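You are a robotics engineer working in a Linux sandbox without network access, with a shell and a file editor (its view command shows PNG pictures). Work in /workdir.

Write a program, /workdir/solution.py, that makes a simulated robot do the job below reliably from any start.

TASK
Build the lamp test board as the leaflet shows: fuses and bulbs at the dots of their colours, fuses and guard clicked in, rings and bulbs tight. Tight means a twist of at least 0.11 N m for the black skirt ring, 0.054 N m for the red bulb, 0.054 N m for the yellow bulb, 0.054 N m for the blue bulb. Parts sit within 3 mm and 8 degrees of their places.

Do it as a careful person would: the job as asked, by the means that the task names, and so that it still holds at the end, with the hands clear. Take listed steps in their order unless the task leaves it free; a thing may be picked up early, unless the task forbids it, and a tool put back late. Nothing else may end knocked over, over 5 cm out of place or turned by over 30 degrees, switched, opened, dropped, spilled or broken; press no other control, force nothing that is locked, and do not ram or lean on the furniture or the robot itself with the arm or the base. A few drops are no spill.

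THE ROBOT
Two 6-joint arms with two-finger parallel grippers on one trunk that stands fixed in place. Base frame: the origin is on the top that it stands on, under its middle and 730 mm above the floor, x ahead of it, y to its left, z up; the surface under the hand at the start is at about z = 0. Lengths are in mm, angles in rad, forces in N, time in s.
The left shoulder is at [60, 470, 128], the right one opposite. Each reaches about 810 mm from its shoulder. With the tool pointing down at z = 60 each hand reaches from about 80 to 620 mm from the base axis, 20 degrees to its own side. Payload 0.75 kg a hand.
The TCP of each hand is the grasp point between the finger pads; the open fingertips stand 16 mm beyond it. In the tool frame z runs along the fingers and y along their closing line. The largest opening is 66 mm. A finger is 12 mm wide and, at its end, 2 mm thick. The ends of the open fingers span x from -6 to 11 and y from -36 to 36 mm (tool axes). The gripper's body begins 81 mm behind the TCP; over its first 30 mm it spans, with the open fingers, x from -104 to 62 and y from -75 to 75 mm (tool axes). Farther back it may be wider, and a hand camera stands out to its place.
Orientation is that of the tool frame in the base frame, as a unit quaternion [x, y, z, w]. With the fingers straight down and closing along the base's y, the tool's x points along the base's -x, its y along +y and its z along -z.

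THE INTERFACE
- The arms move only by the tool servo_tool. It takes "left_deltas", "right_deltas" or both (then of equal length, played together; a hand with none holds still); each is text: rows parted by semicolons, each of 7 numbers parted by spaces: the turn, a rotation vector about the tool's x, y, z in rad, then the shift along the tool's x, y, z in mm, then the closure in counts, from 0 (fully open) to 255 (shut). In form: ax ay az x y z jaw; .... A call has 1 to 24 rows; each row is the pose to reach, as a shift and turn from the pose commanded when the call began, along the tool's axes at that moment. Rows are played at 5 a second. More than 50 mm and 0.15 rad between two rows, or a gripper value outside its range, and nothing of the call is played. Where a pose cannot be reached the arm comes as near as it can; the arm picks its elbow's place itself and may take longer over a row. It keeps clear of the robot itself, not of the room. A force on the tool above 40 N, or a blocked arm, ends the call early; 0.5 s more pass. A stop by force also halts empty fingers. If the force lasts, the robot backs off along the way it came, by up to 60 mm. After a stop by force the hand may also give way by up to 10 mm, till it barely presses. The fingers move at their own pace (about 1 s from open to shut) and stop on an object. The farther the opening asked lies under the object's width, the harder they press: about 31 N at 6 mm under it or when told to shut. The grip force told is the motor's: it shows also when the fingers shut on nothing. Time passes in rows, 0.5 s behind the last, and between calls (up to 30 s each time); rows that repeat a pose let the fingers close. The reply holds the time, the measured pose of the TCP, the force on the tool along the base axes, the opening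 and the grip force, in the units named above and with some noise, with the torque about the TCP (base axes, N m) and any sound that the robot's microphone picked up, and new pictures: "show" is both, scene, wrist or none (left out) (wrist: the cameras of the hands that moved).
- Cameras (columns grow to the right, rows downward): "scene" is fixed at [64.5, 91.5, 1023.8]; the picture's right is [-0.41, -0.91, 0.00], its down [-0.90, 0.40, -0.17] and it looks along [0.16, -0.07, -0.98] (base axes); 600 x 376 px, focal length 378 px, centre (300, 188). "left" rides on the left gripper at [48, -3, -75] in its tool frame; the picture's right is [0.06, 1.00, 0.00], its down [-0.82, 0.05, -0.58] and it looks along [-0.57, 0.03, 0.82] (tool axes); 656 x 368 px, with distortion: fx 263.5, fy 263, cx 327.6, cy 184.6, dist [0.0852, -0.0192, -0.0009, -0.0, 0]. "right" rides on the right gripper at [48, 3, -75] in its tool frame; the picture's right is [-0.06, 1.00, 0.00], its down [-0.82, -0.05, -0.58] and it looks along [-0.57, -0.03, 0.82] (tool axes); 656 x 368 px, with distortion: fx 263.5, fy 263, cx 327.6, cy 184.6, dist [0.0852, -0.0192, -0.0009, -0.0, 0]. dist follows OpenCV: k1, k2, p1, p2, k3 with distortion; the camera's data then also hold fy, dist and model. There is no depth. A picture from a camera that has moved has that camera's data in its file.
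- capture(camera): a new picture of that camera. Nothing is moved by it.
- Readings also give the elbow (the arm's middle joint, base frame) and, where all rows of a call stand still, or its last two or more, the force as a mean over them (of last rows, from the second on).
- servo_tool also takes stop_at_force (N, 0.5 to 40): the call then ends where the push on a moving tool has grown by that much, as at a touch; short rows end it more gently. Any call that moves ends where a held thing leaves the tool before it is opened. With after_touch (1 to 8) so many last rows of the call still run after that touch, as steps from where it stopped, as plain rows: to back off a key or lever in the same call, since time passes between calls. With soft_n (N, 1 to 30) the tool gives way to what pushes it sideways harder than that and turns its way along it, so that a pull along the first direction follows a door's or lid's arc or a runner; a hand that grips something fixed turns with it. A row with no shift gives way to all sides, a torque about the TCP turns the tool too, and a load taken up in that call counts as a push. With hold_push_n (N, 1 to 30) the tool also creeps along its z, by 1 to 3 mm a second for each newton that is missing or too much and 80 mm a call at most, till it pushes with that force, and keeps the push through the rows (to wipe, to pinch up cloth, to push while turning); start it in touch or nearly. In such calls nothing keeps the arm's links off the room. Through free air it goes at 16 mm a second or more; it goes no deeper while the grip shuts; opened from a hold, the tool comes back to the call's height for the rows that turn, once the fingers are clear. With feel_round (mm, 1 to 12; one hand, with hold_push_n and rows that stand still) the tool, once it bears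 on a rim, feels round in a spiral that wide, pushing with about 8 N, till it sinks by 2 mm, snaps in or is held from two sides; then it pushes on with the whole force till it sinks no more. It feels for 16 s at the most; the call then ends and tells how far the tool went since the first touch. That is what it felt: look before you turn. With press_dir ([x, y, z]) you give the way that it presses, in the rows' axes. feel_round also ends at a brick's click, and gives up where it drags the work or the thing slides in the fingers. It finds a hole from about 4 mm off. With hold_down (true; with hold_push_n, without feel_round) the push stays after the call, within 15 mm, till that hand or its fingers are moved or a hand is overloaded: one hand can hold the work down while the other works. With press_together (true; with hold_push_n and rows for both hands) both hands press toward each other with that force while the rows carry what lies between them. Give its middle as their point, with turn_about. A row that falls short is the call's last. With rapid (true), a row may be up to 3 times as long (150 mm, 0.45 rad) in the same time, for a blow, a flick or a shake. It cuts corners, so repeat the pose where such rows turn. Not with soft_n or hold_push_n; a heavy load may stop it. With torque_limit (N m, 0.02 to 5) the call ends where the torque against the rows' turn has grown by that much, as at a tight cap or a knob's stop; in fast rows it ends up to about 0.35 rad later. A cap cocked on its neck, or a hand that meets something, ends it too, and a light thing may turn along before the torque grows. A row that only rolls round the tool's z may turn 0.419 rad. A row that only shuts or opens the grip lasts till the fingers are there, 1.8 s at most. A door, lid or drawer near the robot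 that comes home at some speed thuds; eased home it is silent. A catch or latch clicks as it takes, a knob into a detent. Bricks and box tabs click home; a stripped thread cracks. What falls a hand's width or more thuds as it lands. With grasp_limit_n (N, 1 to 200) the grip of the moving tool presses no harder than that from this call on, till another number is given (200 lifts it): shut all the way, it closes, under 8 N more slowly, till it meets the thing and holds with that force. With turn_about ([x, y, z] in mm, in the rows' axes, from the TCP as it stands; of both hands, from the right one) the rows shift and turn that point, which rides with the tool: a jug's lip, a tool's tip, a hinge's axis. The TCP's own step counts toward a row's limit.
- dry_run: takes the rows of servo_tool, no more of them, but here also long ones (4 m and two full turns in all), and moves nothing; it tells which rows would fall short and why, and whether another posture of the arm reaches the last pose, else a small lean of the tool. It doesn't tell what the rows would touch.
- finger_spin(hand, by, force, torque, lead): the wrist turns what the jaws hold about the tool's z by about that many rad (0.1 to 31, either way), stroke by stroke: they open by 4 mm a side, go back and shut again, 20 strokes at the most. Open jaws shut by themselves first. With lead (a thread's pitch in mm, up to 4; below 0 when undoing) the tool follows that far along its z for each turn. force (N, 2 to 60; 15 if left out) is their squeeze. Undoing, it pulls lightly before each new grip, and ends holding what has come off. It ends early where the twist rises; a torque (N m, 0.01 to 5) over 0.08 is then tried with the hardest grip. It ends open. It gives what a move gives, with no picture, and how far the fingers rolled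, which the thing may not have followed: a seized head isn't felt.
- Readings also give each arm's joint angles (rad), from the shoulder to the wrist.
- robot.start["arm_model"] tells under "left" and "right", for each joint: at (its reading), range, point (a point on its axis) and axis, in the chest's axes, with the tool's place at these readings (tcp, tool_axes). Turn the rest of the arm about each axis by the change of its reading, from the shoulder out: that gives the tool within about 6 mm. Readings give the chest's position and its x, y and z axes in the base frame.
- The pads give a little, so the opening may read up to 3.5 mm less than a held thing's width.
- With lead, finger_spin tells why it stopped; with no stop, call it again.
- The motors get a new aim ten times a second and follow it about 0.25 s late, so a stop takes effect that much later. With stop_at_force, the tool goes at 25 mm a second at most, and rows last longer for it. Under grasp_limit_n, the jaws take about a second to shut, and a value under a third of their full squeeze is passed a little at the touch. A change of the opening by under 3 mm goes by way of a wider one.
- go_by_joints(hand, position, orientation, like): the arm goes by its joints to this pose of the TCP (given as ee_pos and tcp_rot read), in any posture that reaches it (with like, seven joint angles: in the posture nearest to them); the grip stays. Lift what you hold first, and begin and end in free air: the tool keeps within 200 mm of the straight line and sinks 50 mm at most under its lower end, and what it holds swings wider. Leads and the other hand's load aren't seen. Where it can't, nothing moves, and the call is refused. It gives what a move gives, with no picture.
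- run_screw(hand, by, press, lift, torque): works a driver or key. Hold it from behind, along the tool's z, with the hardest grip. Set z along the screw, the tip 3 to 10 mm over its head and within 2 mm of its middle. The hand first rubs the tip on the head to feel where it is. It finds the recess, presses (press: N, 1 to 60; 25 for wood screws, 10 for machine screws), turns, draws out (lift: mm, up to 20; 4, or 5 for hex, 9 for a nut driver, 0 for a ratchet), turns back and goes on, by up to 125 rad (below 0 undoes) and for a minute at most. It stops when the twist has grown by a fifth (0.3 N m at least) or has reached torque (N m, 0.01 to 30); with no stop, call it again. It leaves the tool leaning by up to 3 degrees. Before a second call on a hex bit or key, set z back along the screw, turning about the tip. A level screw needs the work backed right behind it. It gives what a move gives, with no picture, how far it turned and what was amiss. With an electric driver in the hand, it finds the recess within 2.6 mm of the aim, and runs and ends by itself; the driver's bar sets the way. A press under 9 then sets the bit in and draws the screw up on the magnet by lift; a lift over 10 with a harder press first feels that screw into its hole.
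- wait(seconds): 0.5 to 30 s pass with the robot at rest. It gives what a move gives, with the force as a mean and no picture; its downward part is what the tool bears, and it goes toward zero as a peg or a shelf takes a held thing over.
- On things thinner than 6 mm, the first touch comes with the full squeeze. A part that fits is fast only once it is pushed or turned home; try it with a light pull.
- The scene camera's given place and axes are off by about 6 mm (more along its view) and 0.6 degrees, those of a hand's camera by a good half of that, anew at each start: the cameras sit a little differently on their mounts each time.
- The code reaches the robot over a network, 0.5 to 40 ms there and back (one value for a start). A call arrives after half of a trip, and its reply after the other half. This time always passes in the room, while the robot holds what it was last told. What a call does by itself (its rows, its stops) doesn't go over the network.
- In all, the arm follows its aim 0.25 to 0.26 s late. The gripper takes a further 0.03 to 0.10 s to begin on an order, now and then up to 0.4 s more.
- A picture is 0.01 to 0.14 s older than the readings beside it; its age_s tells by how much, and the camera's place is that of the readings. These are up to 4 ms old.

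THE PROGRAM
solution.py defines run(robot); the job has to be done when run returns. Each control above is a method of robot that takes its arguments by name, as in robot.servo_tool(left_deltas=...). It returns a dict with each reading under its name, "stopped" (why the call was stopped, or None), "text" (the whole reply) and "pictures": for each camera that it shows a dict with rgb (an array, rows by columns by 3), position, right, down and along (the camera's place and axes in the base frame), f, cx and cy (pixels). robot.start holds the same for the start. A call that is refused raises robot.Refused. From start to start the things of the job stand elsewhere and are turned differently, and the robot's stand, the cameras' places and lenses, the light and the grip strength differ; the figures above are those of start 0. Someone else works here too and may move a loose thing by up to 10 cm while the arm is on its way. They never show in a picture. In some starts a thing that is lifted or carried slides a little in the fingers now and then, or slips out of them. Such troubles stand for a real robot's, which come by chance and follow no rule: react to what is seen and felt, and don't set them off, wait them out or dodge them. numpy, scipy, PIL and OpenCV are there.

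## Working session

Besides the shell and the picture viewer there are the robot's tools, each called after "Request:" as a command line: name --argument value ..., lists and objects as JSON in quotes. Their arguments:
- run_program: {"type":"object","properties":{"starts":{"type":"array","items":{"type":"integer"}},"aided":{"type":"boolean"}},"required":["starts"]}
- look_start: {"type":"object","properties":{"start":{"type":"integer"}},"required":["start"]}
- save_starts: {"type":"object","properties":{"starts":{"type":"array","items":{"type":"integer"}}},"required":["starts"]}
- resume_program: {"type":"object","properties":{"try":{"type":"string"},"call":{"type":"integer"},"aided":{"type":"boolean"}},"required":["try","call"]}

Start 0 reads:
clock: 0.0
left_ee_pos: [348.5, 48.5, 211.2]
left_tcp_rot: [0.004, 1.0, 0.01, -0.007]
left_ft_force: [1.2, -2.2, 0.7]
left_torque: [0.05, 0.03, 0.0]
left_width: 66.0
left_grip_force: 0.1
left_joint angles: [0.97, 0.634, 0.0, 0.679, 0.0, 1.854, 0.963]
left_elbow: [187.1, 284.0, 334.0]
right_ee_pos: [288.2, -205.1, 274.5]
right_tcp_rot: [-0.003, 1.0, -0.008, -0.007]
right_ft_force: [0.4, -0.4, -0.4]
right_torque: [0.04, 0.0, 0.0]
right_width: 66.0
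right_grip_force: 0.0
right_joint angles: [0.859, -0.009, 0.0, 1.426, 0.0, 1.745, 0.853]
right_elbow: [97.0, -426.8, 428.8]
chest position: [-0.2, -0.0, 127.9]
chest axes: [[1.0, 0.0004, 0.0], [-0.0004, 1.0, 0.0], [0.0, 0.0, 1.0]]
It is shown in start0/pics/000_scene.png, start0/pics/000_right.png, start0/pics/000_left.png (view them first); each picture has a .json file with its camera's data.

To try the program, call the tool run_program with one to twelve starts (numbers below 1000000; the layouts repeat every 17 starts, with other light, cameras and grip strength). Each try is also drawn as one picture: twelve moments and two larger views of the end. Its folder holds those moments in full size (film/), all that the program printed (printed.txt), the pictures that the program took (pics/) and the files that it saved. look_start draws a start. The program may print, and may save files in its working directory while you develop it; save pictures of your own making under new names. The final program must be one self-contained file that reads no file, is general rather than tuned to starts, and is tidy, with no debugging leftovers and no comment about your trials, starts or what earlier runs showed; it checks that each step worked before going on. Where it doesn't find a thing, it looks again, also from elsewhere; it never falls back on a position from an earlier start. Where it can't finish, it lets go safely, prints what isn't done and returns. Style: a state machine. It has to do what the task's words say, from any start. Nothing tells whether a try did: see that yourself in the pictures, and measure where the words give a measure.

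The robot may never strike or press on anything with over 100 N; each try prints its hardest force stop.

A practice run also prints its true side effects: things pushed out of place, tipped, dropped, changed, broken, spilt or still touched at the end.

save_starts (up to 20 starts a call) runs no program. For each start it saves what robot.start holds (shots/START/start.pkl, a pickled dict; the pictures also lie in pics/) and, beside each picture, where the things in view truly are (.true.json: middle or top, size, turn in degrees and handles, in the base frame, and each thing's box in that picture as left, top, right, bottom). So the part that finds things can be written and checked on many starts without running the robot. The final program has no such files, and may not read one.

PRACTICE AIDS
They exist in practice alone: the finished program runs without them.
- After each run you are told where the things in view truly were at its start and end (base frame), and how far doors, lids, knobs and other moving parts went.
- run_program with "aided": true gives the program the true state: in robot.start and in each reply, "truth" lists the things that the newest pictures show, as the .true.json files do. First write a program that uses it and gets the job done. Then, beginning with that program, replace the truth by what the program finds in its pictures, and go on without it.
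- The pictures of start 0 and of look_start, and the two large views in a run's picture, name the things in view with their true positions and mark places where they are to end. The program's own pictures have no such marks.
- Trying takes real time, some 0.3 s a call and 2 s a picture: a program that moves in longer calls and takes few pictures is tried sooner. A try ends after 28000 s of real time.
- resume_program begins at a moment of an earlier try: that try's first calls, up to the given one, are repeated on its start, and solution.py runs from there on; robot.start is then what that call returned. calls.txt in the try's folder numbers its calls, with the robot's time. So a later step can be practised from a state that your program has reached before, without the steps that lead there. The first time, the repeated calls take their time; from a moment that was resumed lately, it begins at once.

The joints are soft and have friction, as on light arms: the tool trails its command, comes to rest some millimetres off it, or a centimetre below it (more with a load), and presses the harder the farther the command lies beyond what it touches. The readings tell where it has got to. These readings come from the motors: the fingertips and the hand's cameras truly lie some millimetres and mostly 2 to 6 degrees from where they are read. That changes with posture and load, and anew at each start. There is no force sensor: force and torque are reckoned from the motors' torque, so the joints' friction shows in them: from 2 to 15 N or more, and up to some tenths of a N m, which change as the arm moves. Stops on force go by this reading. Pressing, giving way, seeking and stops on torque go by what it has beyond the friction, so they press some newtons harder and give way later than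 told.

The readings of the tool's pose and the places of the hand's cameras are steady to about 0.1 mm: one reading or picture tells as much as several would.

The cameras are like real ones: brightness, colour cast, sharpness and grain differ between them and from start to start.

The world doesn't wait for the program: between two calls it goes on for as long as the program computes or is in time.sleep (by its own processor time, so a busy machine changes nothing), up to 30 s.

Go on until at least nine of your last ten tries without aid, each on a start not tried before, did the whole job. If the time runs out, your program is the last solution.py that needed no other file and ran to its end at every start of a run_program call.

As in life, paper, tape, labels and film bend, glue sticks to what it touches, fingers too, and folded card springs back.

```bash
cd /workdir; ls -laR . | head -50; cat start0/pics/*.json; nproc; free -g; python3 -c "import cv2, numpy, scipy; print(cv2.__version__, numpy.__version__, scipy.__version__)"; pip list 2>/dev/null | head -60
```

```text
.:
total 16
drwxr-xr-x  4 agent agent 4096 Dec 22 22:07 .
drwxr-xr-x 22 root  root  4096 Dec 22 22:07 ..
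drwxr-xr-x  2 agent agent 4096 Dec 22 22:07 pics
drwxr-xr-x  3 agent agent 4096 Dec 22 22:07 start0

./pics:
total 8
drwxr-xr-x 2 agent agent 4096 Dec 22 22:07 .
drwxr-xr-x 4 agent agent 4096 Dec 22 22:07 ..

./start0:
total 12
drwxr-xr-x 3 agent agent 4096 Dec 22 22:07 .
drwxr-xr-x 4 agent agent 4096 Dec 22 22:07 ..
drwxr-xr-x 2 agent agent 4096 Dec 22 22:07 pics

./start0/pics:
total 1008
drwxr-xr-x 2 agent agent   4096 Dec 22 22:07 .
drwxr-xr-x 3 agent agent   4096 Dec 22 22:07 ..
-rw-r--r-- 1 agent agent    270 Jan  1  1970 000_left.json
-rw-r--r-- 1 agent agent 317187 Jan  1  1970 000_left.png
-rw-r--r-- 1 agent agent    272 Jan  1  1970 000_right.json
-rw-r--r-- 1 agent agent 299971 Jan  1  1970 000_right.png
-rw-r--r-- 1 agent agent    195 Jan  1  1970 000_scene.json
-rw-r--r-- 1 agent agent 387846 Jan  1  1970 000_scene.png
{"position": [302.1, 44.9, 287.1], "right": [-0.0544, 0.9983, 0.0206], "down": [0.8247, 0.0333, 0.5647], "along": [0.563, 0.0477, -0.8251], "f": 263.5, "cx": 327.6, "cy": 184.6, "fy": 263.0, "dist": [0.0852, -0.0192, -0.0009, -0.0, 0], "model": "radial", "age_s": 0.027}{"position": [241.5, -201.8, 349.1], "right": [0.054, 0.9984, -0.0169], "down": [0.8247, -0.035, 0.5645], "along": [0.563, -0.0444, -0.8252], "f": 263.5, "cx": 327.6, "cy": 184.6, "fy": 263.0, "dist": [0.0852, -0.0192, -0.0009, -0.0, 0], "model": "radial", "age_s": 0.021}{"position": [64.5, 91.5, 1023.8], "right": [-0.4095, -0.9123, 0.0], "down": [-0.8986, 0.4033, -0.1731], "along": [0.1579, -0.0709, -0.9849], "f": 378.4, "cx": 300.0, "cy": 188.0, "age_s": 0.061}2
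               total        used        free      shared  buff/cache   available
Mem:               3           0           3           0           0           3
Swap:              0           0           0
4.12.0 2.3.5 1.16.1
```

View /workdir/start0/pics/000_scene.png

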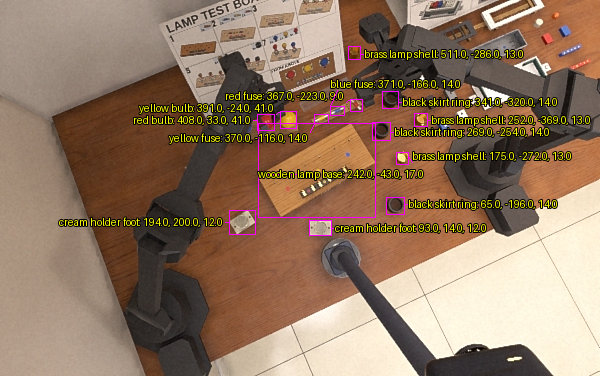

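View /workdir/start0/pics/000_right.png

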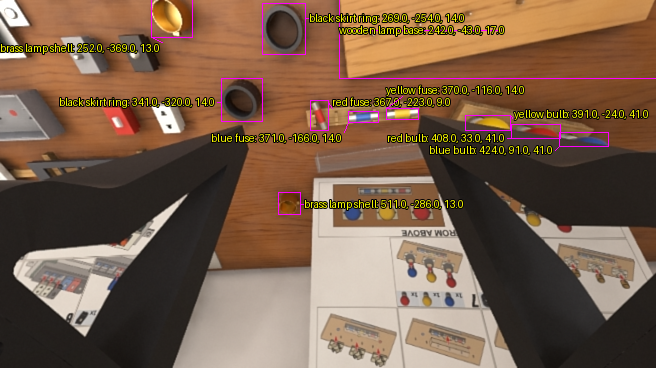

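View /workdir/start0/pics/000_left.png

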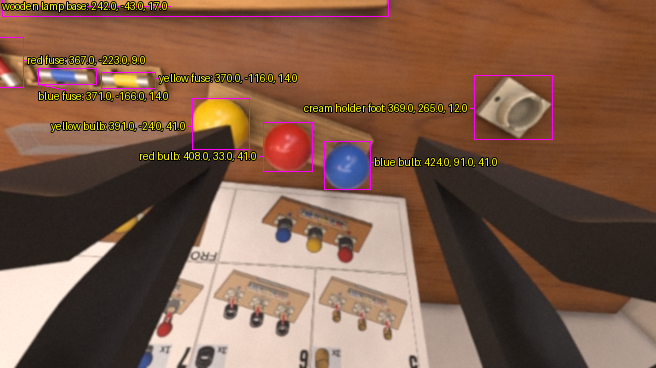

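Request:
save_starts --starts '[0,1,2,3,4,5,6,7,8,9,10,11,12,13,14,15,16]'

```text
shots/0: start.pkl, pics/000_scene.true.json, pics/000_right.true.json, pics/000_left.true.json
shots/1: start.pkl, pics/000_scene.true.json, pics/000_right.true.json, pics/000_left.true.json
shots/2: start.pkl, pics/000_scene.true.json, pics/000_right.true.json, pics/000_left.true.json
shots/3: start.pkl, pics/000_scene.true.json, pics/000_right.true.json, pics/000_left.true.json
shots/4: start.pkl, pics/000_scene.true.json, pics/000_right.true.json, pics/000_left.true.json
shots/5: start.pkl, pics/000_scene.true.json, pics/000_right.true.json, pics/000_left.true.json
shots/6: start.pkl, pics/000_scene.true.json, pics/000_right.true.json, pics/000_left.true.json
shots/7: start.pkl, pics/000_scene.true.json, pics/000_right.true.json, pics/000_left.true.json
shots/8: start.pkl, pics/000_scene.true.json, pics/000_right.true.json, pics/000_left.true.json
shots/9: start.pkl, pics/000_scene.true.json, pics/000_right.true.json, pics/000_left.true.json
shots/10: start.pkl, pics/000_scene.true.json, pics/000_right.true.json, pics/000_left.true.json
shots/11: start.pkl, pics/000_scene.true.json, pics/000_right.true.json, pics/000_left.true.json
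shots/12: start.pkl, pics/000_scene.true.json, pics/000_right.true.json, pics/000_left.true.json
shots/13: start.pkl, pics/000_scene.true.json, pics/000_right.true.json, pics/000_left.true.json
shots/14: start.pkl, pics/000_scene.true.json, pics/000_right.true.json, pics/000_left.true.json
shots/15: start.pkl, pics/000_scene.true.json, pics/000_right.true.json, pics/000_left.true.json
shots/16: start.pkl, pics/000_scene.true.json, pics/000_right.true.json, pics/000_left.true.json
```

Request:
look_start --start 1

```text
clock: 0.0
left_ee_pos: [329.5, 128.4, 257.3]
left_tcp_rot: [0.002, 1.0, 0.009, -0.007]
left_ft_force: [0.3, -0.9, -0.2]
left_torque: [-0.04, 0.0, -0.01]
left_width: 66.1
left_grip_force: 0.0
left_joint angles: [0.902, 0.302, 0.0, 1.068, 0.002, 1.796, 0.899]
left_elbow: [150.0, 355.0, 397.0]
right_ee_pos: [325.0, -134.5, 213.4]
right_tcp_rot: [-0.004, 1.0, -0.009, -0.008]
right_ft_force: [-0.1, -0.7, 0.0]
right_torque: [0.03, -0.05, 0.01]
right_width: 66.1
right_grip_force: 0.2
right_joint angles: [0.902, 0.251, 0.0, 1.288, 0.002, 1.625, 0.894]
right_elbow: [142.2, -366.0, 403.9]
chest position: [0.1, 0.0, 128.1]
chest axes: [[1.0, 0.0, 0.0], [0.0, 1.0, 0.0], [0.0, 0.0, 1.0]]
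pictures: runs/002_start1/pics/000_scene.png, runs/002_start1/pics/000_right.png, runs/002_start1/pics/000_left.png
```

```bash
cd /workdir; ls -R shots/0 runs; cat shots/0/pics/000_scene.true.json; echo; cat shots/0/pics/000_right.true.json; echo; cat shots/0/pics/000_left.true.json; python3 -c "
import pickle,pprint
d=pickle.load(open('shots/0/start.pkl','rb'))
for k,v in d.items():
    if k=='pictures':
        for c,p in v.items(): print(c,{a:(b if a!='rgb' else b.shape) for a,b in p.items()})
    else: print(k, ':', v)
"
```

```text
runs:
002_start1

runs/002_start1:
pics

runs/002_start1/pics:
000_left.json
000_left.png
000_right.json
000_right.png
000_scene.json
000_scene.png

shots/0:
pics
start.pkl

shots/0/pics:
000_left.json
000_left.png
000_left.true.json
000_right.json
000_right.png
000_right.true.json
000_scene.json
000_scene.png
000_scene.true.json
{"time_s": 0.0, "things": [{"name": "wooden lamp base", "centre": [242.0, -43.0, 17.0], "size": [300.0, 130.0, 34.0], "yaw": -84.0, "tilt": 0, "foot_top_z": [0.0, 34.0], "box": [258, 123, 375, 217]}, {"name": "cream holder foot", "centre": [93.0, 14.0, 12.0], "size": [58.0, 40.0, 24.0], "yaw": 65.0, "tilt": 0, "foot_top_z": [0.0, 24.0], "box": [309, 220, 331, 235]}, {"name": "brass lamp shell", "centre": [175.0, -272.0, 13.0], "size": [29.0, 35.0, 25.0], "yaw": 11.0, "tilt": 0, "foot_top_z": [0.0, 25.0], "box": [396, 152, 408, 164]}, {"name": "cream holder foot", "centre": [194.0, 200.0, 12.0], "size": [58.0, 40.0, 24.0], "yaw": 99.0, "tilt": 0, "foot_top_z": [0.0, 24.0], "box": [229, 210, 255, 234]}, {"name": "brass lamp shell", "centre": [252.0, -369.0, 13.0], "size": [29.0, 35.0, 25.0], "yaw": -98.0, "tilt": 0, "foot_top_z": [0.0, 25.0], "box": [414, 113, 427, 126]}, {"name": "cream holder foot", "centre":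 [369.0, 265.0, 12.0], "size": [58.0, 40.0, 24.0], "yaw": 67.0, "tilt": 0, "foot_top_z": [0.0, 24.0]}, {"name": "brass lamp shell", "centre": [511.0, -286.0, 13.0], "size": [29.0, 35.0, 25.0], "yaw": 2.0, "tilt": 0, "foot_top_z": [0.0, 25.0], "box": [348, 46, 360, 59]}, {"name": "black skirt ring", "centre": [65.0, -196.0, 14.0], "size": [44.0, 44.0, 27.0], "yaw": 43.0, "tilt": 0, "foot_top_z": [0.0, 27.0], "box": [386, 197, 404, 214]}, {"name": "red bulb", "centre": [408.0, 33.0, 41.0], "size": [45.0, 45.0, 73.0], "yaw": -106.0, "tilt": 0, "foot_top_z": [4.0, 77.0], "box": [257, 114, 274, 130]}, {"name": "red fuse", "centre": [367.0, -223.0, 9.0], "size": [38.0, 10.0, 10.0], "yaw": -162.0, "tilt": 0, "foot_top_z": [4.0, 14.0], "box": [350, 99, 362, 111]}, {"name": "black skirt ring", "centre": [269.0, -254.0, 14.0], "size": [44.0, 44.0, 27.0], "yaw": -113.0, "tilt": 0, "foot_top_z": [0.0, 27.0], "box": [372, 122, 390, 140]}, {"name": "yellow bulb", "centre": [391.0, -24.0, 41.0], "size": [45.0, 45.0, 73.0], "yaw": -106.0, "tilt": 0, "foot_top_z": [4.0, 77.0], "box": [280, 111, 296, 128]}, {"name": "yellow fuse", "centre": [370.0, -116.0, 14.0], "size": [38.0, 10.0, 10.0], "yaw": -88.0, "tilt": 0, "foot_top_z": [9.0, 19.0], "box": [314, 114, 328, 123]}, {"name": "black skirt ring", "centre": [341.0, -320.0, 14.0], "size": [44.0, 44.0, 27.0], "yaw": 104.0, "tilt": 0, "foot_top_z": [0.0, 27.0], "box": [382, 91, 398, 108]}, {"name": "blue bulb", "centre": [424.0, 91.0, 41.0], "size": [45.0, 45.0, 73.0], "yaw": -106.0, "tilt": 0, "foot_top_z": [4.0, 77.0]}, {"name": "blue fuse", "centre": [371.0, -166.0, 14.0], "size": [38.0, 10.0, 10.0], "yaw": -88.0, "tilt": 0, "foot_top_z": [9.0, 19.0], "box": [330, 106, 344, 115]}]}
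{"time_s": 0.0, "things": [{"name": "wooden lamp base", "centre": [242.0, -43.0, 17.0], "size": [300.0, 130.0, 34.0], "yaw": -84.0, "tilt": 0, "foot_top_z": [0.0, 34.0], "box": [339, -12, 660, 78]}, {"name": "cream holder foot", "centre": [93.0, 14.0, 12.0], "size": [58.0, 40.0, 24.0], "yaw": 65.0, "tilt": 0, "foot_top_z": [0.0, 24.0]}, {"name": "brass lamp shell", "centre": [175.0, -272.0, 13.0], "size": [29.0, 35.0, 25.0], "yaw": 11.0, "tilt": 0, "foot_top_z": [0.0, 25.0]}, {"name": "cream holder foot", "centre": [194.0, 200.0, 12.0], "size": [58.0, 40.0, 24.0], "yaw": 99.0, "tilt": 0, "foot_top_z": [0.0, 24.0]}, {"name": "brass lamp shell", "centre": [252.0, -369.0, 13.0], "size": [29.0, 35.0, 25.0], "yaw": -98.0, "tilt": 0, "foot_top_z": [0.0, 25.0], "box": [151, -6, 192, 37]}, {"name": "cream holder foot", "centre": [369.0, 265.0, 12.0], "size": [58.0, 40.0, 24.0], "yaw": 67.0, "tilt": 0, "foot_top_z": [0.0, 24.0]}, {"name": "brass lamp shell", "centre": [511.0, -286.0, 13.0], "size": [29.0, 35.0, 25.0], "yaw": 2.0, "tilt": 0, "foot_top_z": [0.0, 25.0], "box": [278, 192, 300, 214]}, {"name": "black skirt ring", "centre": [65.0, -196.0, 14.0], "size": [44.0, 44.0, 27.0], "yaw": 43.0, "tilt": 0, "foot_top_z": [0.0, 27.0]}, {"name": "red bulb", "centre": [408.0, 33.0, 41.0], "size": [45.0, 45.0, 73.0], "yaw": -106.0, "tilt": 0, "foot_top_z": [4.0, 77.0], "box": [511, 124, 560, 138]}, {"name": "red fuse", "centre": [367.0, -223.0, 9.0], "size": [38.0, 10.0, 10.0], "yaw": -162.0, "tilt": 0, "foot_top_z": [4.0, 14.0], "box": [310, 100, 328, 130]}, {"name": "black skirt ring", "centre": [269.0, -254.0, 14.0], "size": [44.0, 44.0, 27.0], "yaw": -113.0, "tilt": 0, "foot_top_z": [0.0, 27.0], "box": [262, 3, 305, 54]}, {"name": "yellow bulb", "centre": [391.0, -24.0, 41.0], "size":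 [45.0, 45.0, 73.0], "yaw": -106.0, "tilt": 0, "foot_top_z": [4.0, 77.0], "box": [465, 115, 510, 130]}, {"name": "yellow fuse", "centre": [370.0, -116.0, 14.0], "size": [38.0, 10.0, 10.0], "yaw": -88.0, "tilt": 0, "foot_top_z": [9.0, 19.0], "box": [386, 108, 418, 119]}, {"name": "black skirt ring", "centre": [341.0, -320.0, 14.0], "size": [44.0, 44.0, 27.0], "yaw": 104.0, "tilt": 0, "foot_top_z": [0.0, 27.0], "box": [221, 78, 262, 121]}, {"name": "blue bulb", "centre": [424.0, 91.0, 41.0], "size": [45.0, 45.0, 73.0], "yaw": -106.0, "tilt": 0, "foot_top_z": [4.0, 77.0], "box": [559, 132, 608, 146]}, {"name": "blue fuse", "centre": [371.0, -166.0, 14.0], "size": [38.0, 10.0, 10.0], "yaw": -88.0, "tilt": 0, "foot_top_z": [9.0, 19.0], "box": [348, 111, 378, 122]}]}
{"time_s": 0.0, "things": [{"name": "wooden lamp base", "centre": [242.0, -43.0, 17.0], "size": [300.0, 130.0, 34.0], "yaw": -84.0, "tilt": 0, "foot_top_z": [0.0, 34.0], "box": [2, -11, 388, 16]}, {"name": "cream holder foot", "centre": [93.0, 14.0, 12.0], "size": [58.0, 40.0, 24.0], "yaw": 65.0, "tilt": 0, "foot_top_z": [0.0, 24.0]}, {"name": "brass lamp shell", "centre": [175.0, -272.0, 13.0], "size": [29.0, 35.0, 25.0], "yaw": 11.0, "tilt": 0, "foot_top_z": [0.0, 25.0]}, {"name": "cream holder foot", "centre": [194.0, 200.0, 12.0], "size": [58.0, 40.0, 24.0], "yaw": 99.0, "tilt": 0, "foot_top_z": [0.0, 24.0]}, {"name": "brass lamp shell", "centre": [252.0, -369.0, 13.0], "size": [29.0, 35.0, 25.0], "yaw": -98.0, "tilt": 0, "foot_top_z": [0.0, 25.0]}, {"name": "cream holder foot", "centre": [369.0, 265.0, 12.0], "size": [58.0, 40.0, 24.0], "yaw": 67.0, "tilt": 0, "foot_top_z": [0.0, 24.0], "box": [474, 75, 552, 139]}, {"name": "brass lamp shell", "centre": [511.0, -286.0, 13.0], "size": [29.0, 35.0, 25.0], "yaw":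 2.0, "tilt": 0, "foot_top_z": [0.0, 25.0]}, {"name": "black skirt ring", "centre": [65.0, -196.0, 14.0], "size": [44.0, 44.0, 27.0], "yaw": 43.0, "tilt": 0, "foot_top_z": [0.0, 27.0]}, {"name": "red bulb", "centre": [408.0, 33.0, 41.0], "size": [45.0, 45.0, 73.0], "yaw": -106.0, "tilt": 0, "foot_top_z": [4.0, 77.0], "box": [263, 122, 312, 171]}, {"name": "red fuse", "centre": [367.0, -223.0, 9.0], "size": [38.0, 10.0, 10.0], "yaw": -162.0, "tilt": 0, "foot_top_z": [4.0, 14.0], "box": [-17, 37, 23, 87]}, {"name": "black skirt ring", "centre": [269.0, -254.0, 14.0], "size": [44.0, 44.0, 27.0], "yaw": -113.0, "tilt": 0, "foot_top_z": [0.0, 27.0]}, {"name": "yellow bulb", "centre": [391.0, -24.0, 41.0], "size": [45.0, 45.0, 73.0], "yaw": -106.0, "tilt": 0, "foot_top_z": [4.0, 77.0], "box": [192, 98, 249, 149]}, {"name": "yellow fuse", "centre": [370.0, -116.0, 14.0], "size": [38.0, 10.0, 10.0], "yaw": -88.0, "tilt": 0, "foot_top_z": [9.0, 19.0], "box": [101, 72, 155, 88]}, {"name": "black skirt ring", "centre": [341.0, -320.0, 14.0], "size": [44.0, 44.0, 27.0], "yaw": 104.0, "tilt": 0, "foot_top_z": [0.0, 27.0]}, {"name": "blue bulb", "centre": [424.0, 91.0, 41.0], "size": [45.0, 45.0, 73.0], "yaw": -106.0, "tilt": 0, "foot_top_z": [4.0, 77.0], "box": [324, 141, 370, 189]}, {"name": "blue fuse", "centre": [371.0, -166.0, 14.0], "size": [38.0, 10.0, 10.0], "yaw": -88.0, "tilt": 0, "foot_top_z": [9.0, 19.0], "box": [38, 68, 96, 84]}]}stopped : None
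text : clock: 0.0
left_ee_pos: [348.5, 48.5, 211.2]
left_tcp_rot: [0.004, 1.0, 0.01, -0.007]
left_ft_force: [1.2, -2.2, 0.7]
left_torque: [0.05, 0.03, 0.0]
left_width: 66.0
left_grip_force: 0.1
left_joint angles: [0.97, 0.634, 0.0, 0.679, 0.0, 1.854, 0.963]
left_elbow: [187.1, 284.0, 334.0]
right_ee_pos: [288.2, -205.1, 274.5]
right_tcp_rot: [-0.003, 1.0, -0.008, -0.007]
right_ft_force: [0.4, -0.4, -0.4]
right_torque: [0.04, 0.0, 0.0]
right_width: 66.0
right_grip_force: 0.0
right_joint angles: [0.859, -0.009, 0.0, 1.426, 0.0, 1.745, 0.853]
right_elbow: [97.0, -426.8, 428.8]
chest position: [-0.2, -0.0, 127.9]
chest axes: [[1.0, 0.0004, 0.0], [-0.0004, 1.0, 0.0], [0.0, 0.0, 1.0]]
clock : 0.0
left_ee_pos : [348.5, 48.5, 211.2]
left_tcp_rot : [0.004, 1.0, 0.01, -0.007]
left_ft_force : [1.2, -2.2, 0.7]
left_torque : [0.05, 0.03, 0.0]
left_width : 66.0
left_grip_force : 0.1
left_joint angles : [0.97, 0.634, 0.0, 0.679, 0.0, 1.854, 0.963]
left_elbow : [187.1, 284.0, 334.0]
right_ee_pos : [288.2, -205.1, 274.5]
right_tcp_rot : [-0.003, 1.0, -0.008, -0.007]
right_ft_force : [0.4, -0.4, -0.4]
right_torque : [0.04, 0.0, 0.0]
right_width : 66.0
right_grip_force : 0.0
right_joint angles : [0.859, -0.009, 0.0, 1.426, 0.0, 1.745, 0.853]
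right_elbow : [97.0, -426.8, 428.8]
chest position : [-0.2, -0.0, 127.9]
chest axes : [[1.0, 0.0004, 0.0], [-0.0004, 1.0, 0.0], [0.0, 0.0, 1.0]]
scene {'position': array([  64.5,   91.5, 1023.8]), 'right': array([-0.4095, -0.9123,  0.    ]), 'down': array([-0.8986,  0.4033, -0.1731]), 'along': array([ 0.1579, -0.0709, -0.9849]), 'f': 378.4, 'cx': 300.0, 'cy': 188.0, 'age_s': 0.061, 'rgb': (376, 600, 3)}
right {'position': array([ 241.5, -201.8,  349.1]), 'right': array([ 0.054 ,  0.9984, -0.0169]), 'down': array([ 0.8247, -0.035 ,  0.5645]), 'along': array([ 0.563 , -0.0444, -0.8252]), 'f': 263.5, 'cx': 327.6, 'cy': 184.6, 'fy': 263.0, 'dist': array([ 0.0852, -0.0192, -0.0009, -0.    ,  0.    ]), 'model': 'radial', 'age_s': 0.021, 'rgb': (368, 656, 3)}
left {'position': array([302.1,  44.9, 287.1]), 'right': array([-0.0544,  0.9983,  0.0206]), 'down': array([0.8247, 0.0333, 0.5647]), 'along': array([ 0.563 ,  0.0477, -0.8251]), 'f': 263.5, 'cx': 327.6, 'cy': 184.6, 'fy': 263.0, 'dist': array([ 0.0852, -0.0192, -0.0009, -0.    ,  0.    ]), 'model': 'radial', 'age_s': 0.027, 'rgb': (368, 656, 3)}
arm_model : {'left': {'at': [0.9704, 0.63408, 0.0, 0.67928, 0.00052, 1.85319, 0.96272], 'range': [[-3.05433, 3.05433], [-1.81514, 1.22173], [0.0, 0.0], [0.03491, 3.10669], [-3.05433, 3.05433], [-1.8326, 2.19911], [-3.05433, 3.05433]], 'point': [[60.0, 470.0, -48.0], [60.0, 470.0, 0.0], [60.0, 470.0, 0.0], [187.5, 283.8, 206.5], [296.8, 124.2, 257.4], [351.4, 44.4, 282.9], [349.9, 46.6, 178.1]], 'axis': [[0.0, 0.0, -1.0], [0.8251, 0.565, 0.0], [0.0, 0.0, 0.0], [0.8251, 0.565, 0.0], [-0.5464, 0.7979, -0.2547], [0.8251, 0.5649, -0.0004], [0.0144, -0.0203, 0.9997]], 'slides': [False, False, False, False, False, False, False], 'tcp': [348.6, 48.5, 83.2], 'tool_axes': [[-0.9999, 0.0068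, 0.0138], [0.007, 0.9998, 0.0202], [-0.0136, 0.0203, -0.9997]]}, 'right': {'at': [0.85923, -0.00838, 0.0, 1.42663, 0.00035, 1.74463, 0.85399], 'range': [[-3.05433, 3.05433], [-1.81514, 1.22173], [0.0, 0.0], [0.03491, 3.10669], [-3.05433, 3.05433], [-1.8326, 2.19911], [-3.05433, 3.05433]], 'point': [[60.0, -470.0, -48.0], [60.0, -470.0, 0.0], [60.0, -470.0, 0.0], [97.2, -426.8, 300.5], [226.3, -277.1, 330.9], [290.9, -202.3, 346.1], [289.4, -203.9, 241.4]], 'axis': [[0.0, 0.0, 1.0], [-0.7573, 0.6531, 0.0], [0.0, 0.0, 0.0], [-0.7573, 0.6531, 0.0], [0.6455, 0.7485, 0.152], [-0.7573, 0.653, 0.0003], [-0.0141, -0.0159, -0.9998]], 'slides': [False, False, False, False, False, False, False], 'tcp': [288.1, -205.5, 146.4], 'tool_axes': [[-0.9999, -0.0043, 0.0134], [-0.0045, 0.9999, -0.0159], [-0.0133, -0.0159, -0.9998]]}}
```

View /workdir/runs/002_start1/pics/000_scene.png

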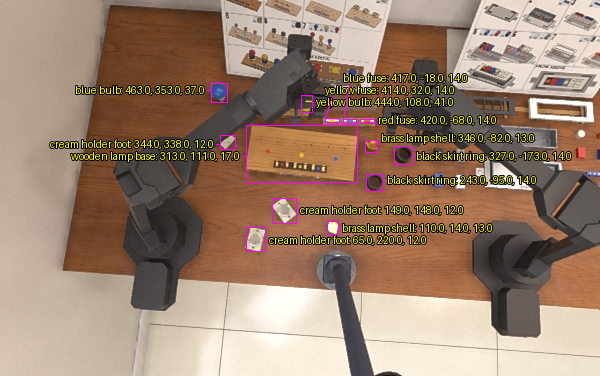

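```bash
cd /workdir; mkdir -p tmp; cat > tmp/mont.py <<'E'
import cv2,numpy as np,sys
def mont(files,cols,scale=1,out='tmp/m.png',labels=None):
    ims=[cv2.imread(f) if isinstance(f,str) else f for f in files]
    ims=[cv2.resize(i,None,fx=scale,fy=scale,interpolation=cv2.INTER_CUBIC if scale>=1 else cv2.INTER_AREA) for i in ims]
    h=max(i.shape[0] for i in ims);w=max(i.shape[1] for i in ims)
    rows=(len(ims)+cols-1)//cols
    M=np.zeros((rows*h,cols*w,3),np.uint8)
    for k,i in enumerate(ims):
        i=i.copy()
        if labels: cv2.putText(i,str(labels[k]),(4,16),0,0.55,(0,255,0),2)
        M[k//cols*h:k//cols*h+i.shape[0],k%cols*w:k%cols*w+i.shape[1]]=i
    cv2.imwrite(out,M)
if __name__=='__main__':
    cols=int(sys.argv[1]);scale=float(sys.argv[2]);out=sys.argv[3]
    mont(sys.argv[4:],cols,scale,out,labels=[f.split('/')[-1][:-4] if 'shots' not in f else f.split('/')[1] for f in sys.argv[4:]])
E
python3 tmp/mont.py 3 1 tmp/a.png shots/{0,1,2,3,4,5,6,7,8}/pics/000_scene.png
python3 tmp/mont.py 3 1 tmp/b.png shots/{9,10,11,12,13,14,15,16}/pics/000_scene.png
python3 - <<'E'
import json
for s in range(17):
    d=json.load(open(f'shots/{s}/pics/000_scene.true.json'))
    print(s, ' | '.join(f"{t['name'].replace('cream holder ','').replace('brass lamp ','').replace('black skirt ','').replace('wooden lamp ','')} {int(t['centre'][0])},{int(t['centre'][1])},{int(t['centre'][2])} y{int(t['yaw'])}"+(f" T{t['tilt']}" if t['tilt'] else '') for t in sorted(d['things'],key=lambda t:t['name'].split()[-1])))
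E
```

```text
0 base 242,-43,17 y-84 | red bulb 408,33,41 y-106 | yellow bulb 391,-24,41 y-106 | blue bulb 424,91,41 y-106 | foot 93,14,12 y65 | foot 194,200,12 y99 | foot 369,265,12 y67 | red fuse 367,-223,9 y-162 | yellow fuse 370,-116,14 y-88 | blue fuse 371,-166,14 y-88 | ring 65,-196,14 y43 | ring 269,-254,14 y-113 | ring 341,-320,14 y104 | shell 175,-272,13 y11 | shell 252,-369,13 y-98 | shell 511,-286,13 y2
1 base 313,111,17 y-92 | red bulb 442,168,41 y-89 | yellow bulb 444,108,41 y-89 | blue bulb 463,353,37 y-170 | foot 65,220,12 y-9 | foot 149,148,12 y-139 | foot 344,338,12 y54 | red fuse 420,-68,14 y-87 | yellow fuse 414,32,14 y-87 | blue fuse 417,-18,14 y-87 | ring 243,-95,14 y-177 | ring 327,-173,14 y-87 | ring 440,-141,14 y-83 | shell 110,14,13 y120 | shell 346,-82,13 y-23 | shell 465,-209,13 y-158
2 base 255,-80,17 y-90 | red bulb 406,4,41 y-84 | yellow bulb 413,-56,41 y-84 | blue bulb 259,219,37 y-15 | foot 293,143,12 y156 | foot 176,274,12 y107 | foot 353,284,12 y-166 | red fuse 395,-252,5 y-92 | yellow fuse 370,-125,14 y-90 | blue fuse 370,-175,14 y-90 | ring 237,-321,14 y88 | ring 320,-291,14 y12 | ring 366,-361,14 y167 | shell 42,-175,13 y77 | shell 473,-385,13 y-156 | shell 10,-114,13 y-101
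3 base 292,89,17 y-93 | red bulb 461,194,41 y-80 | yellow bulb 472,135,41 y-80 | blue bulb 451,253,41 y-80 | foot 157,222,12 y171 | foot 428,374,12 y-62 | red fuse 424,-63,14 y-82 | yellow fuse 410,36,14 y-82 | blue fuse 417,-13,14 y-82 | clear fuse guard 486,-43,11 y-90 | ring 265,-132,14 y14 | ring 345,-131,14 y-89 | ring 416,-140,14 y-83 | shell 161,16,13 y13 | shell 163,-73,13 y-178 | shell 350,-196,13 y49
4 base 305,70,17 y-90 | red bulb 436,167,41 y-92 | yellow bulb 434,107,41 y-92 | blue bulb 438,227,41 y-92 | foot 500,115,12 y-88 | foot 353,267,12 y-76 | red fuse 402,-59,14 y-92 | yellow fuse 404,41,14 y-92 | blue fuse 403,-9,14 y-92 | clear fuse guard 490,-66,11 y-80 | ring 63,-92,14 y-94 | ring 330,-156,14 y6 | ring 413,-172,14 y-100 | shell 134,5,13 y-162 | shell 188,-173,13 y120 | shell 189,-24,13 y165
5 base 316,17,17 y-90 | red bulb 442,136,41 y-100 | yellow bulb 432,77,41 y-100 | blue bulb 453,195,41 y-100 | foot 354,219,12 y-149 | foot 376,352,12 y-86 | foot 470,307,12 y73 | red fuse 425,-112,14 y-86 | yellow fuse 418,-12,14 y-86 | blue fuse 421,-62,14 y-86 | ring 106,-139,14 y-122 | ring 234,-215,14 y-119 | ring 463,-185,14 y-129 | shell 115,3,13 y-39 | shell 204,37,13 y-1 | shell 343,-259,13 y-153
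6 base 208,84,17 y95 | red bulb 334,166,41 y-88 | yellow bulb 336,106,41 y-88 | blue bulb 332,226,41 y-88 | foot 133,345,12 y97 | foot 340,382,12 y165 | foot 394,299,12 y-82 | red fuse 278,-233,5 y26 | yellow fuse 357,-2,5 y-103 | blue fuse 321,-27,14 y-92 | ring 168,-121,14 y-47 | ring 190,-210,14 y-97 | ring 342,-251,14 y-72 | shell 54,-217,13 y19 | shell 109,-286,13 y-21 | shell 420,-299,13 y151
7 base 103,227,17 y-70 | red bulb 360,87,41 y-71 | yellow bulb 380,31,41 y-71 | blue bulb 337,208,20 y12 T83 | foot 208,-17,12 y120 | foot 299,301,12 y-177 | foot 403,296,12 y143 | red fuse 278,-162,14 y-120 | yellow fuse 340,-55,12 y70 T22 | blue fuse 304,-119,14 y-120 | ring 305,-305,14 y-14 | ring 340,-232,14 y-102 | ring 487,-281,14 y-2 | shell 218,-240,13 y133 | shell 214,-126,13 y-40 | shell 413,-318,13 y158
8 base 257,-131,17 y-90 | red bulb 302,124,41 y-83 | yellow bulb 310,65,41 y-83 | blue bulb 294,184,41 y-83 | foot 117,-56,12 y5 | foot 197,184,12 y166 | foot 398,146,12 y128 | red fuse 368,-184,14 y-100 | yellow fuse 385,-85,14 y-100 | blue fuse 376,-135,14 y-100 | ring 63,-174,14 y-41 | ring 282,-333,14 y-40 | ring 359,-357,14 y174 | shell 363,-284,13 y-143 | shell 80,-299,13 y-166 | shell 147,-159,13 y-18
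9 base 305,70,17 y-90 | red bulb 479,166,41 y-88 | yellow bulb 481,106,41 y-88 | blue bulb 378,404,37 y93 | foot 221,380,12 y25 | foot 184,168,12 y-158 | foot 311,344,12 y86 | red fuse 417,-69,14 y-92 | yellow fuse 398,38,5 y101 | blue fuse 418,-19,14 y-92 | ring 259,-175,14 y-65 | ring 335,-153,14 y-73 | ring 401,-144,14 y-93 | shell 175,60,13 y115 | shell 157,-30,13 y-53 | shell 124,-93,13 y40
10 base 289,-15,17 y-90 | red bulb 421,65,41 y-92 | yellow bulb 419,5,41 y-92 | blue bulb 423,125,41 y-92 | foot 432,267,12 y18 | foot 315,196,12 y-44 | red fuse 416,-201,14 y-92 | yellow fuse 419,-101,14 y-92 | blue fuse 418,-151,14 y-92 | clear fuse guard 488,-125,11 y-83 | fuse rest 418,-151,7 y-92 | ring 288,-279,14 y-62 | ring 396,-301,14 y0 | shell 170,-99,13 y-125 | shell 470,-261,13 y56 | shell 489,104,13 y116
11 base 248,-1,17 y-89 | red bulb 385,171,41 y-104 | yellow bulb 370,113,41 y-104 | blue bulb 410,270,37 y93 | foot 397,356,12 y151 | foot 262,262,12 y87 | foot 207,396,12 y55 | red fuse 362,-119,14 y-87 | yellow fuse 420,-42,5 y107 | blue fuse 360,-69,14 y-87 | ring 31,-97,14 y-95 | ring 268,-232,14 y114 | ring 438,-194,14 y-88 | shell 122,-49,13 y68 | shell 461,-262,13 y-43 | shell 357,-266,13 y-115
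12 base 243,89,17 y51 | red bulb 466,142,41 y-98 | yellow bulb 458,82,41 y-98 | blue bulb 475,201,41 y-98 | foot 207,310,12 y79 | foot 385,349,12 y76 | foot 505,302,12 y59 | red fuse 434,-133,14 y-93 | yellow fuse 440,-33,14 y-93 | blue fuse 437,-83,14 y-93 | ring 174,-169,14 y8 | ring 276,-255,14 y-100 | ring 339,-147,14 y-134 | shell 162,-250,13 y177 | shell 521,-252,13 y-22 | shell 436,-220,13 y154
13 base 157,62,17 y-96 | red bulb 295,145,41 y-91 | yellow bulb 294,85,41 y-91 | blue bulb 300,249,37 y81 | foot -2,247,12 y55 | foot 346,334,12 y82 | foot 204,322,12 y-140 | red fuse 271,-113,14 y-88 | yellow fuse 289,15,5 y-101 | blue fuse 270,-63,14 y-88 | ring 65,-211,14 y95 | ring 137,-197,14 y75 | ring 202,-245,14 y-88 | shell 371,-202,13 y-44 | shell 133,-265,13 y-138 | shell 282,-191,13 y140
14 base 262,68,17 y-95 | red bulb 425,160,41 y-81 | yellow bulb 434,101,41 y-81 | blue bulb 435,315,37 y116 | foot 252,440,12 y-116 | foot 293,298,12 y121 | foot 51,255,12 y-32 | red fuse 370,-75,14 y-90 | yellow fuse 370,25,14 y-90 | blue fuse 370,-25,14 y-90 | ring 190,-146,14 y-121 | ring 294,-156,14 y97 | ring 366,-176,14 y-89 | shell 119,55,13 y-135 | shell 83,-187,13 y-91 | shell 436,-151,13 y-17
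15 base 252,142,17 y-89 | red bulb 431,217,41 y-83 | yellow bulb 439,157,41 y-83 | blue bulb 424,276,41 y-83 | foot 352,373,12 y111 | foot 67,244,12 y-165 | foot 334,499,12 y162 | red fuse 378,-14,14 y-92 | yellow fuse 352,179,5 y109 | blue fuse 379,36,14 y-92 | ring 154,-140,14 y178 | ring 253,-118,14 y-96 | ring 329,-156,14 y-119 | shell 80,-62,13 y-44 | shell 127,64,13 y139 | shell 473,-141,13 y-121
16 base 307,59,17 y-87 | red bulb 423,222,41 y-89 | yellow bulb 424,162,41 y-89 | blue bulb 422,282,41 y-89 | foot 435,419,12 y57 | foot 500,207,12 y-95 | foot 323,363,12 y178 | red fuse 443,-41,14 y-85 | yellow fuse 435,59,14 y-85 | blue fuse 439,9,14 y-85 | ring 222,-172,14 y157 | ring 303,-136,14 y-100 | ring 432,-118,14 y-88 | shell 169,137,13 y-84 | shell 76,-241,13 y88 | shell 378,-218,13 y152
```

View /workdir/tmp/a.png

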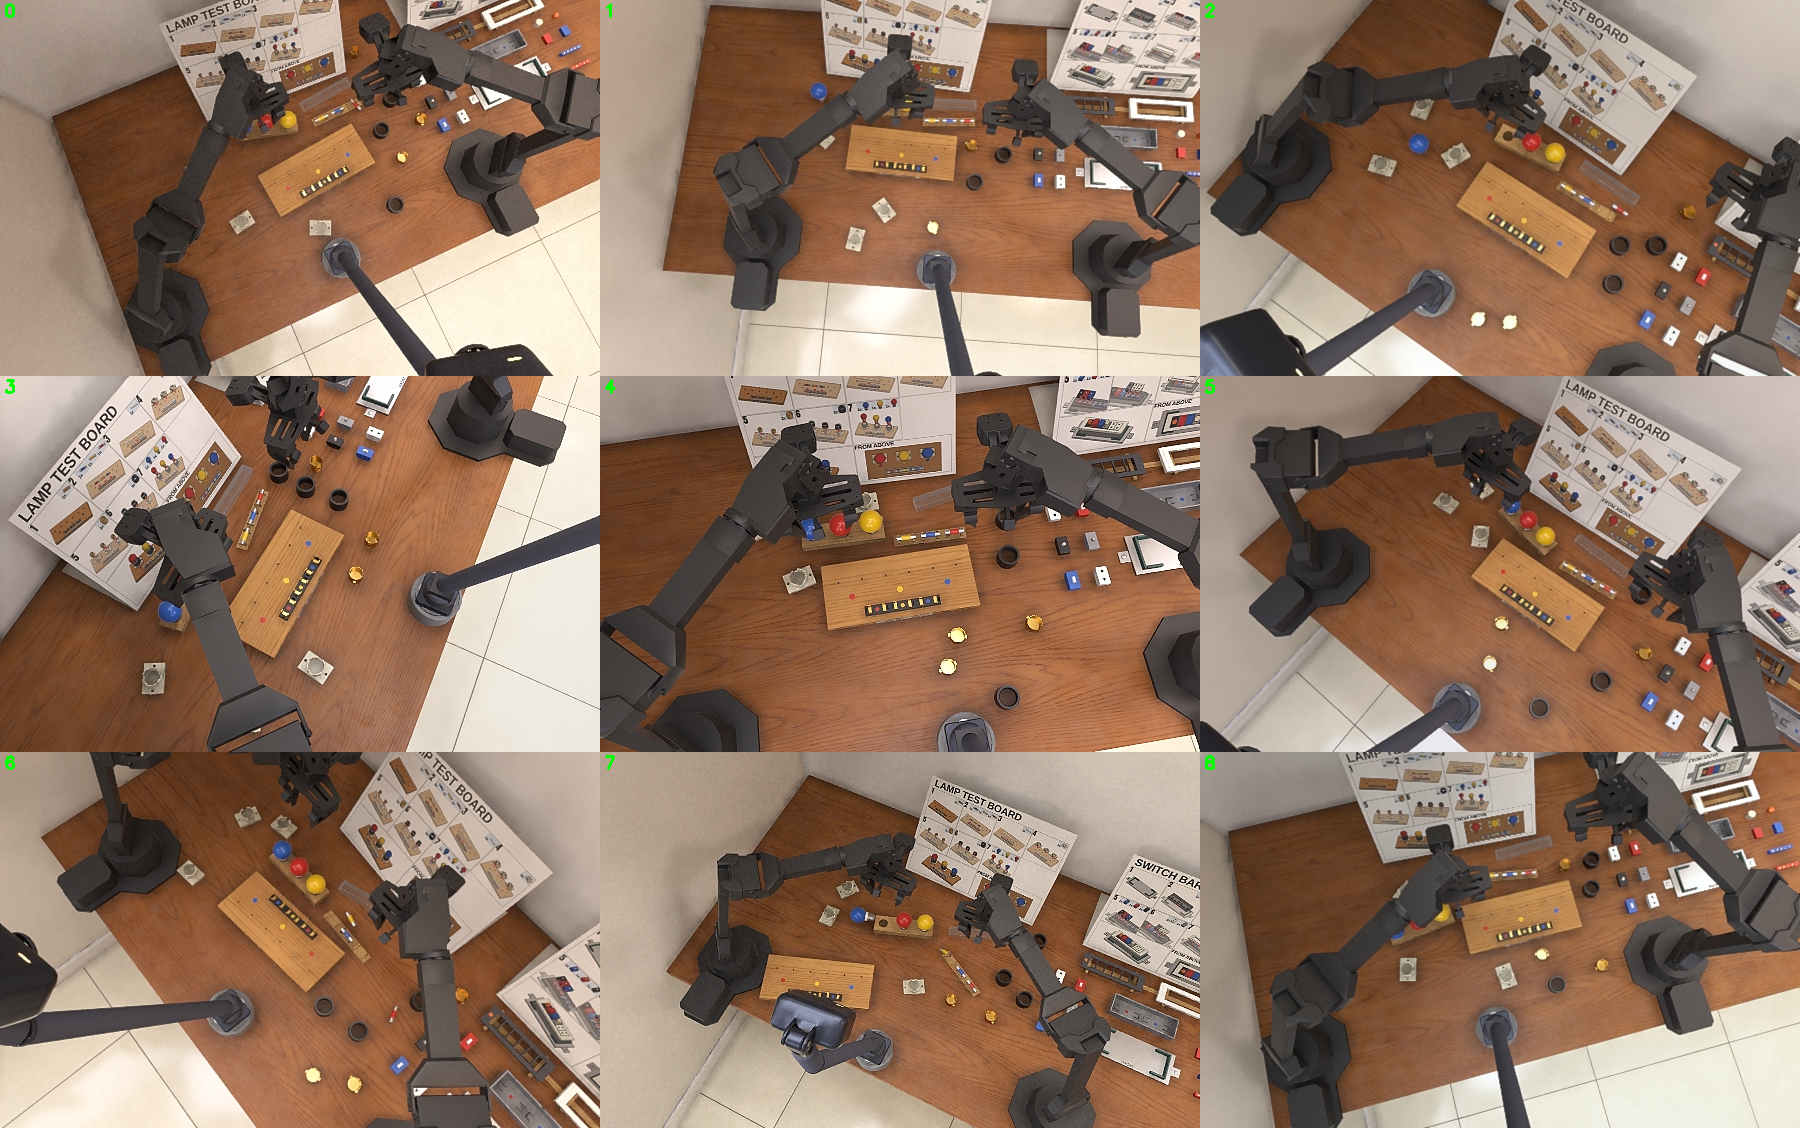

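View /workdir/tmp/b.png

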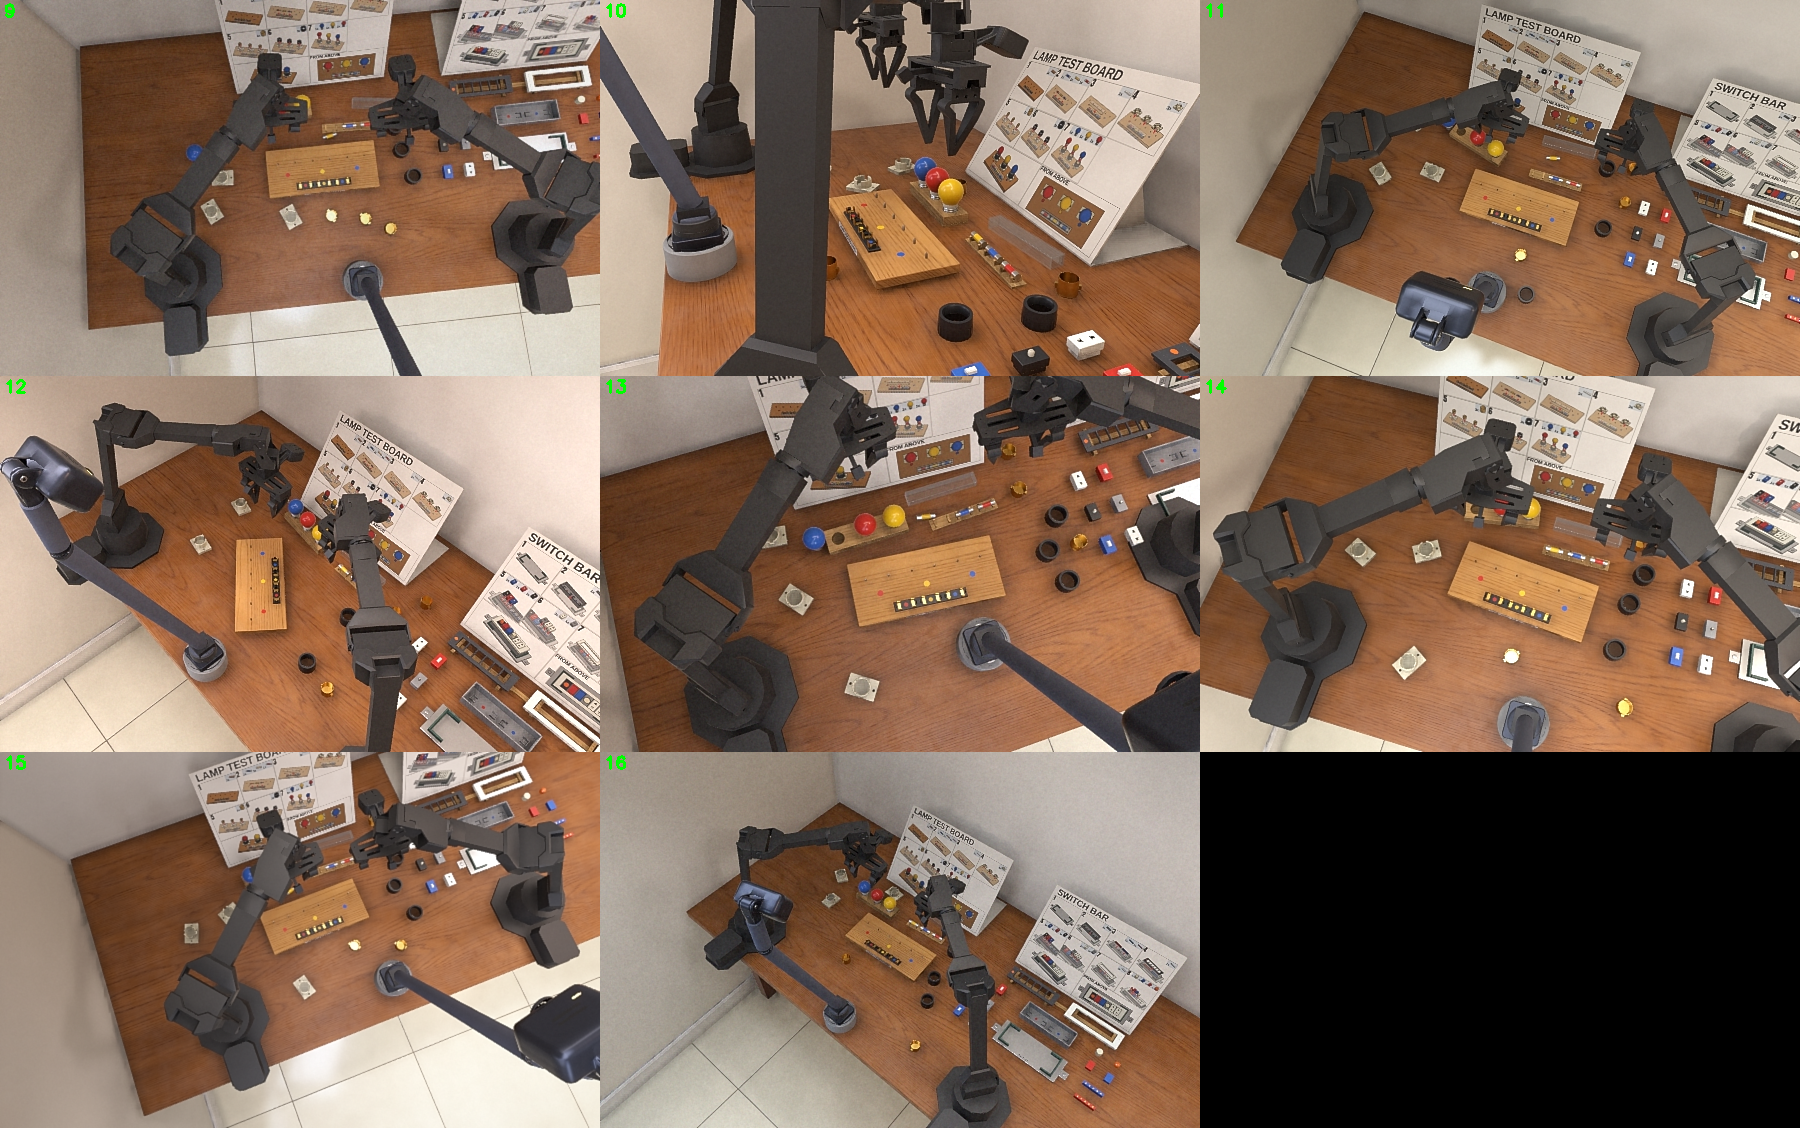

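```bash
cd /workdir; cat > solution.py <<'E'
import numpy as np, time, pickle
from scipy.spatial.transform import Rotation as Rot
def down(yaw=0,pitch=0):
    return Rot.from_euler('z',yaw,degrees=True)*Rot.from_euler('y',-pitch,degrees=True)*Rot.from_quat([0,1,0,0])
class B:
    def __init__(s,robot):
        s.r=robot; s.last=dict(robot.start); s.jaw={'left':0,'right':0}
    def pose(s,h): return np.array(s.last[h+'_ee_pos']),Rot.from_quat(s.last[h+'_tcp_rot'])
    def move(s,h,p,R,**kw):
        p0,R0=s.pose(h)
        d=R0.inv().apply(np.array(p)-p0); a=(R0.inv()*R).as_rotvec()
        n=int(max(1,np.ceil(np.linalg.norm(d)/35),np.ceil(np.linalg.norm(a)/0.14)))
        rows=';'.join(' '.join('%.4f'%v for v in [*(a*k/n),*(d*k/n)])+' %d'%s.jaw[h] for k in range(1,n+1))
        r=s.r.servo_tool(**{h+'_deltas':rows},**kw); s.last.update(r)
        print('move',h,p,'->',r[h+'_ee_pos'],np.degrees((R.inv()*Rot.from_quat(r[h+'_tcp_rot'])).as_rotvec()).round(2),r[h+'_ft_force'],r['clock'],r['stopped'])
        return r
def run(robot):
    b=B(robot)
    print(robot.start.get('truth'))
    print([m for m in dir(robot) if not m.startswith('_')])
    r=b.move('left',[300,300,250],down()); print(r['text']); print(r.keys())
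    for p,pi in [([400,-80,260],20),([480,-170,230],25),([480,-70,230],25),([480,30,230],25),([450,30,150],20),([450,-70,150],20),([450,-170,150],20)]:
        b.move('right',p,down(0,pi))
        r=robot.capture(camera='right')
    print(r['text'],r.keys())
    print(r.get('truth'))
    for p,y in [([220,-43,150],0),([200,-43,70],0),([240,-130,70],0),([210,-60,70],90),([360,-170,60],0),([410,-170,70],0),([260,-254,60],0),([170,-272,60],0),([170,-272,45],60)]:
        b.move('right',p,down(y,0))
        r=robot.capture(camera='right')
    b.move('right',[250,-300,200],down())
    for p,y in [([190,200,60],0),([190,200,50],-70),([380,40,120],0)]:
        b.move('left',p,down(y,0))
        r=robot.capture(camera='left')
    r=robot.capture(camera='scene')
E
```

```text
(no output)
```

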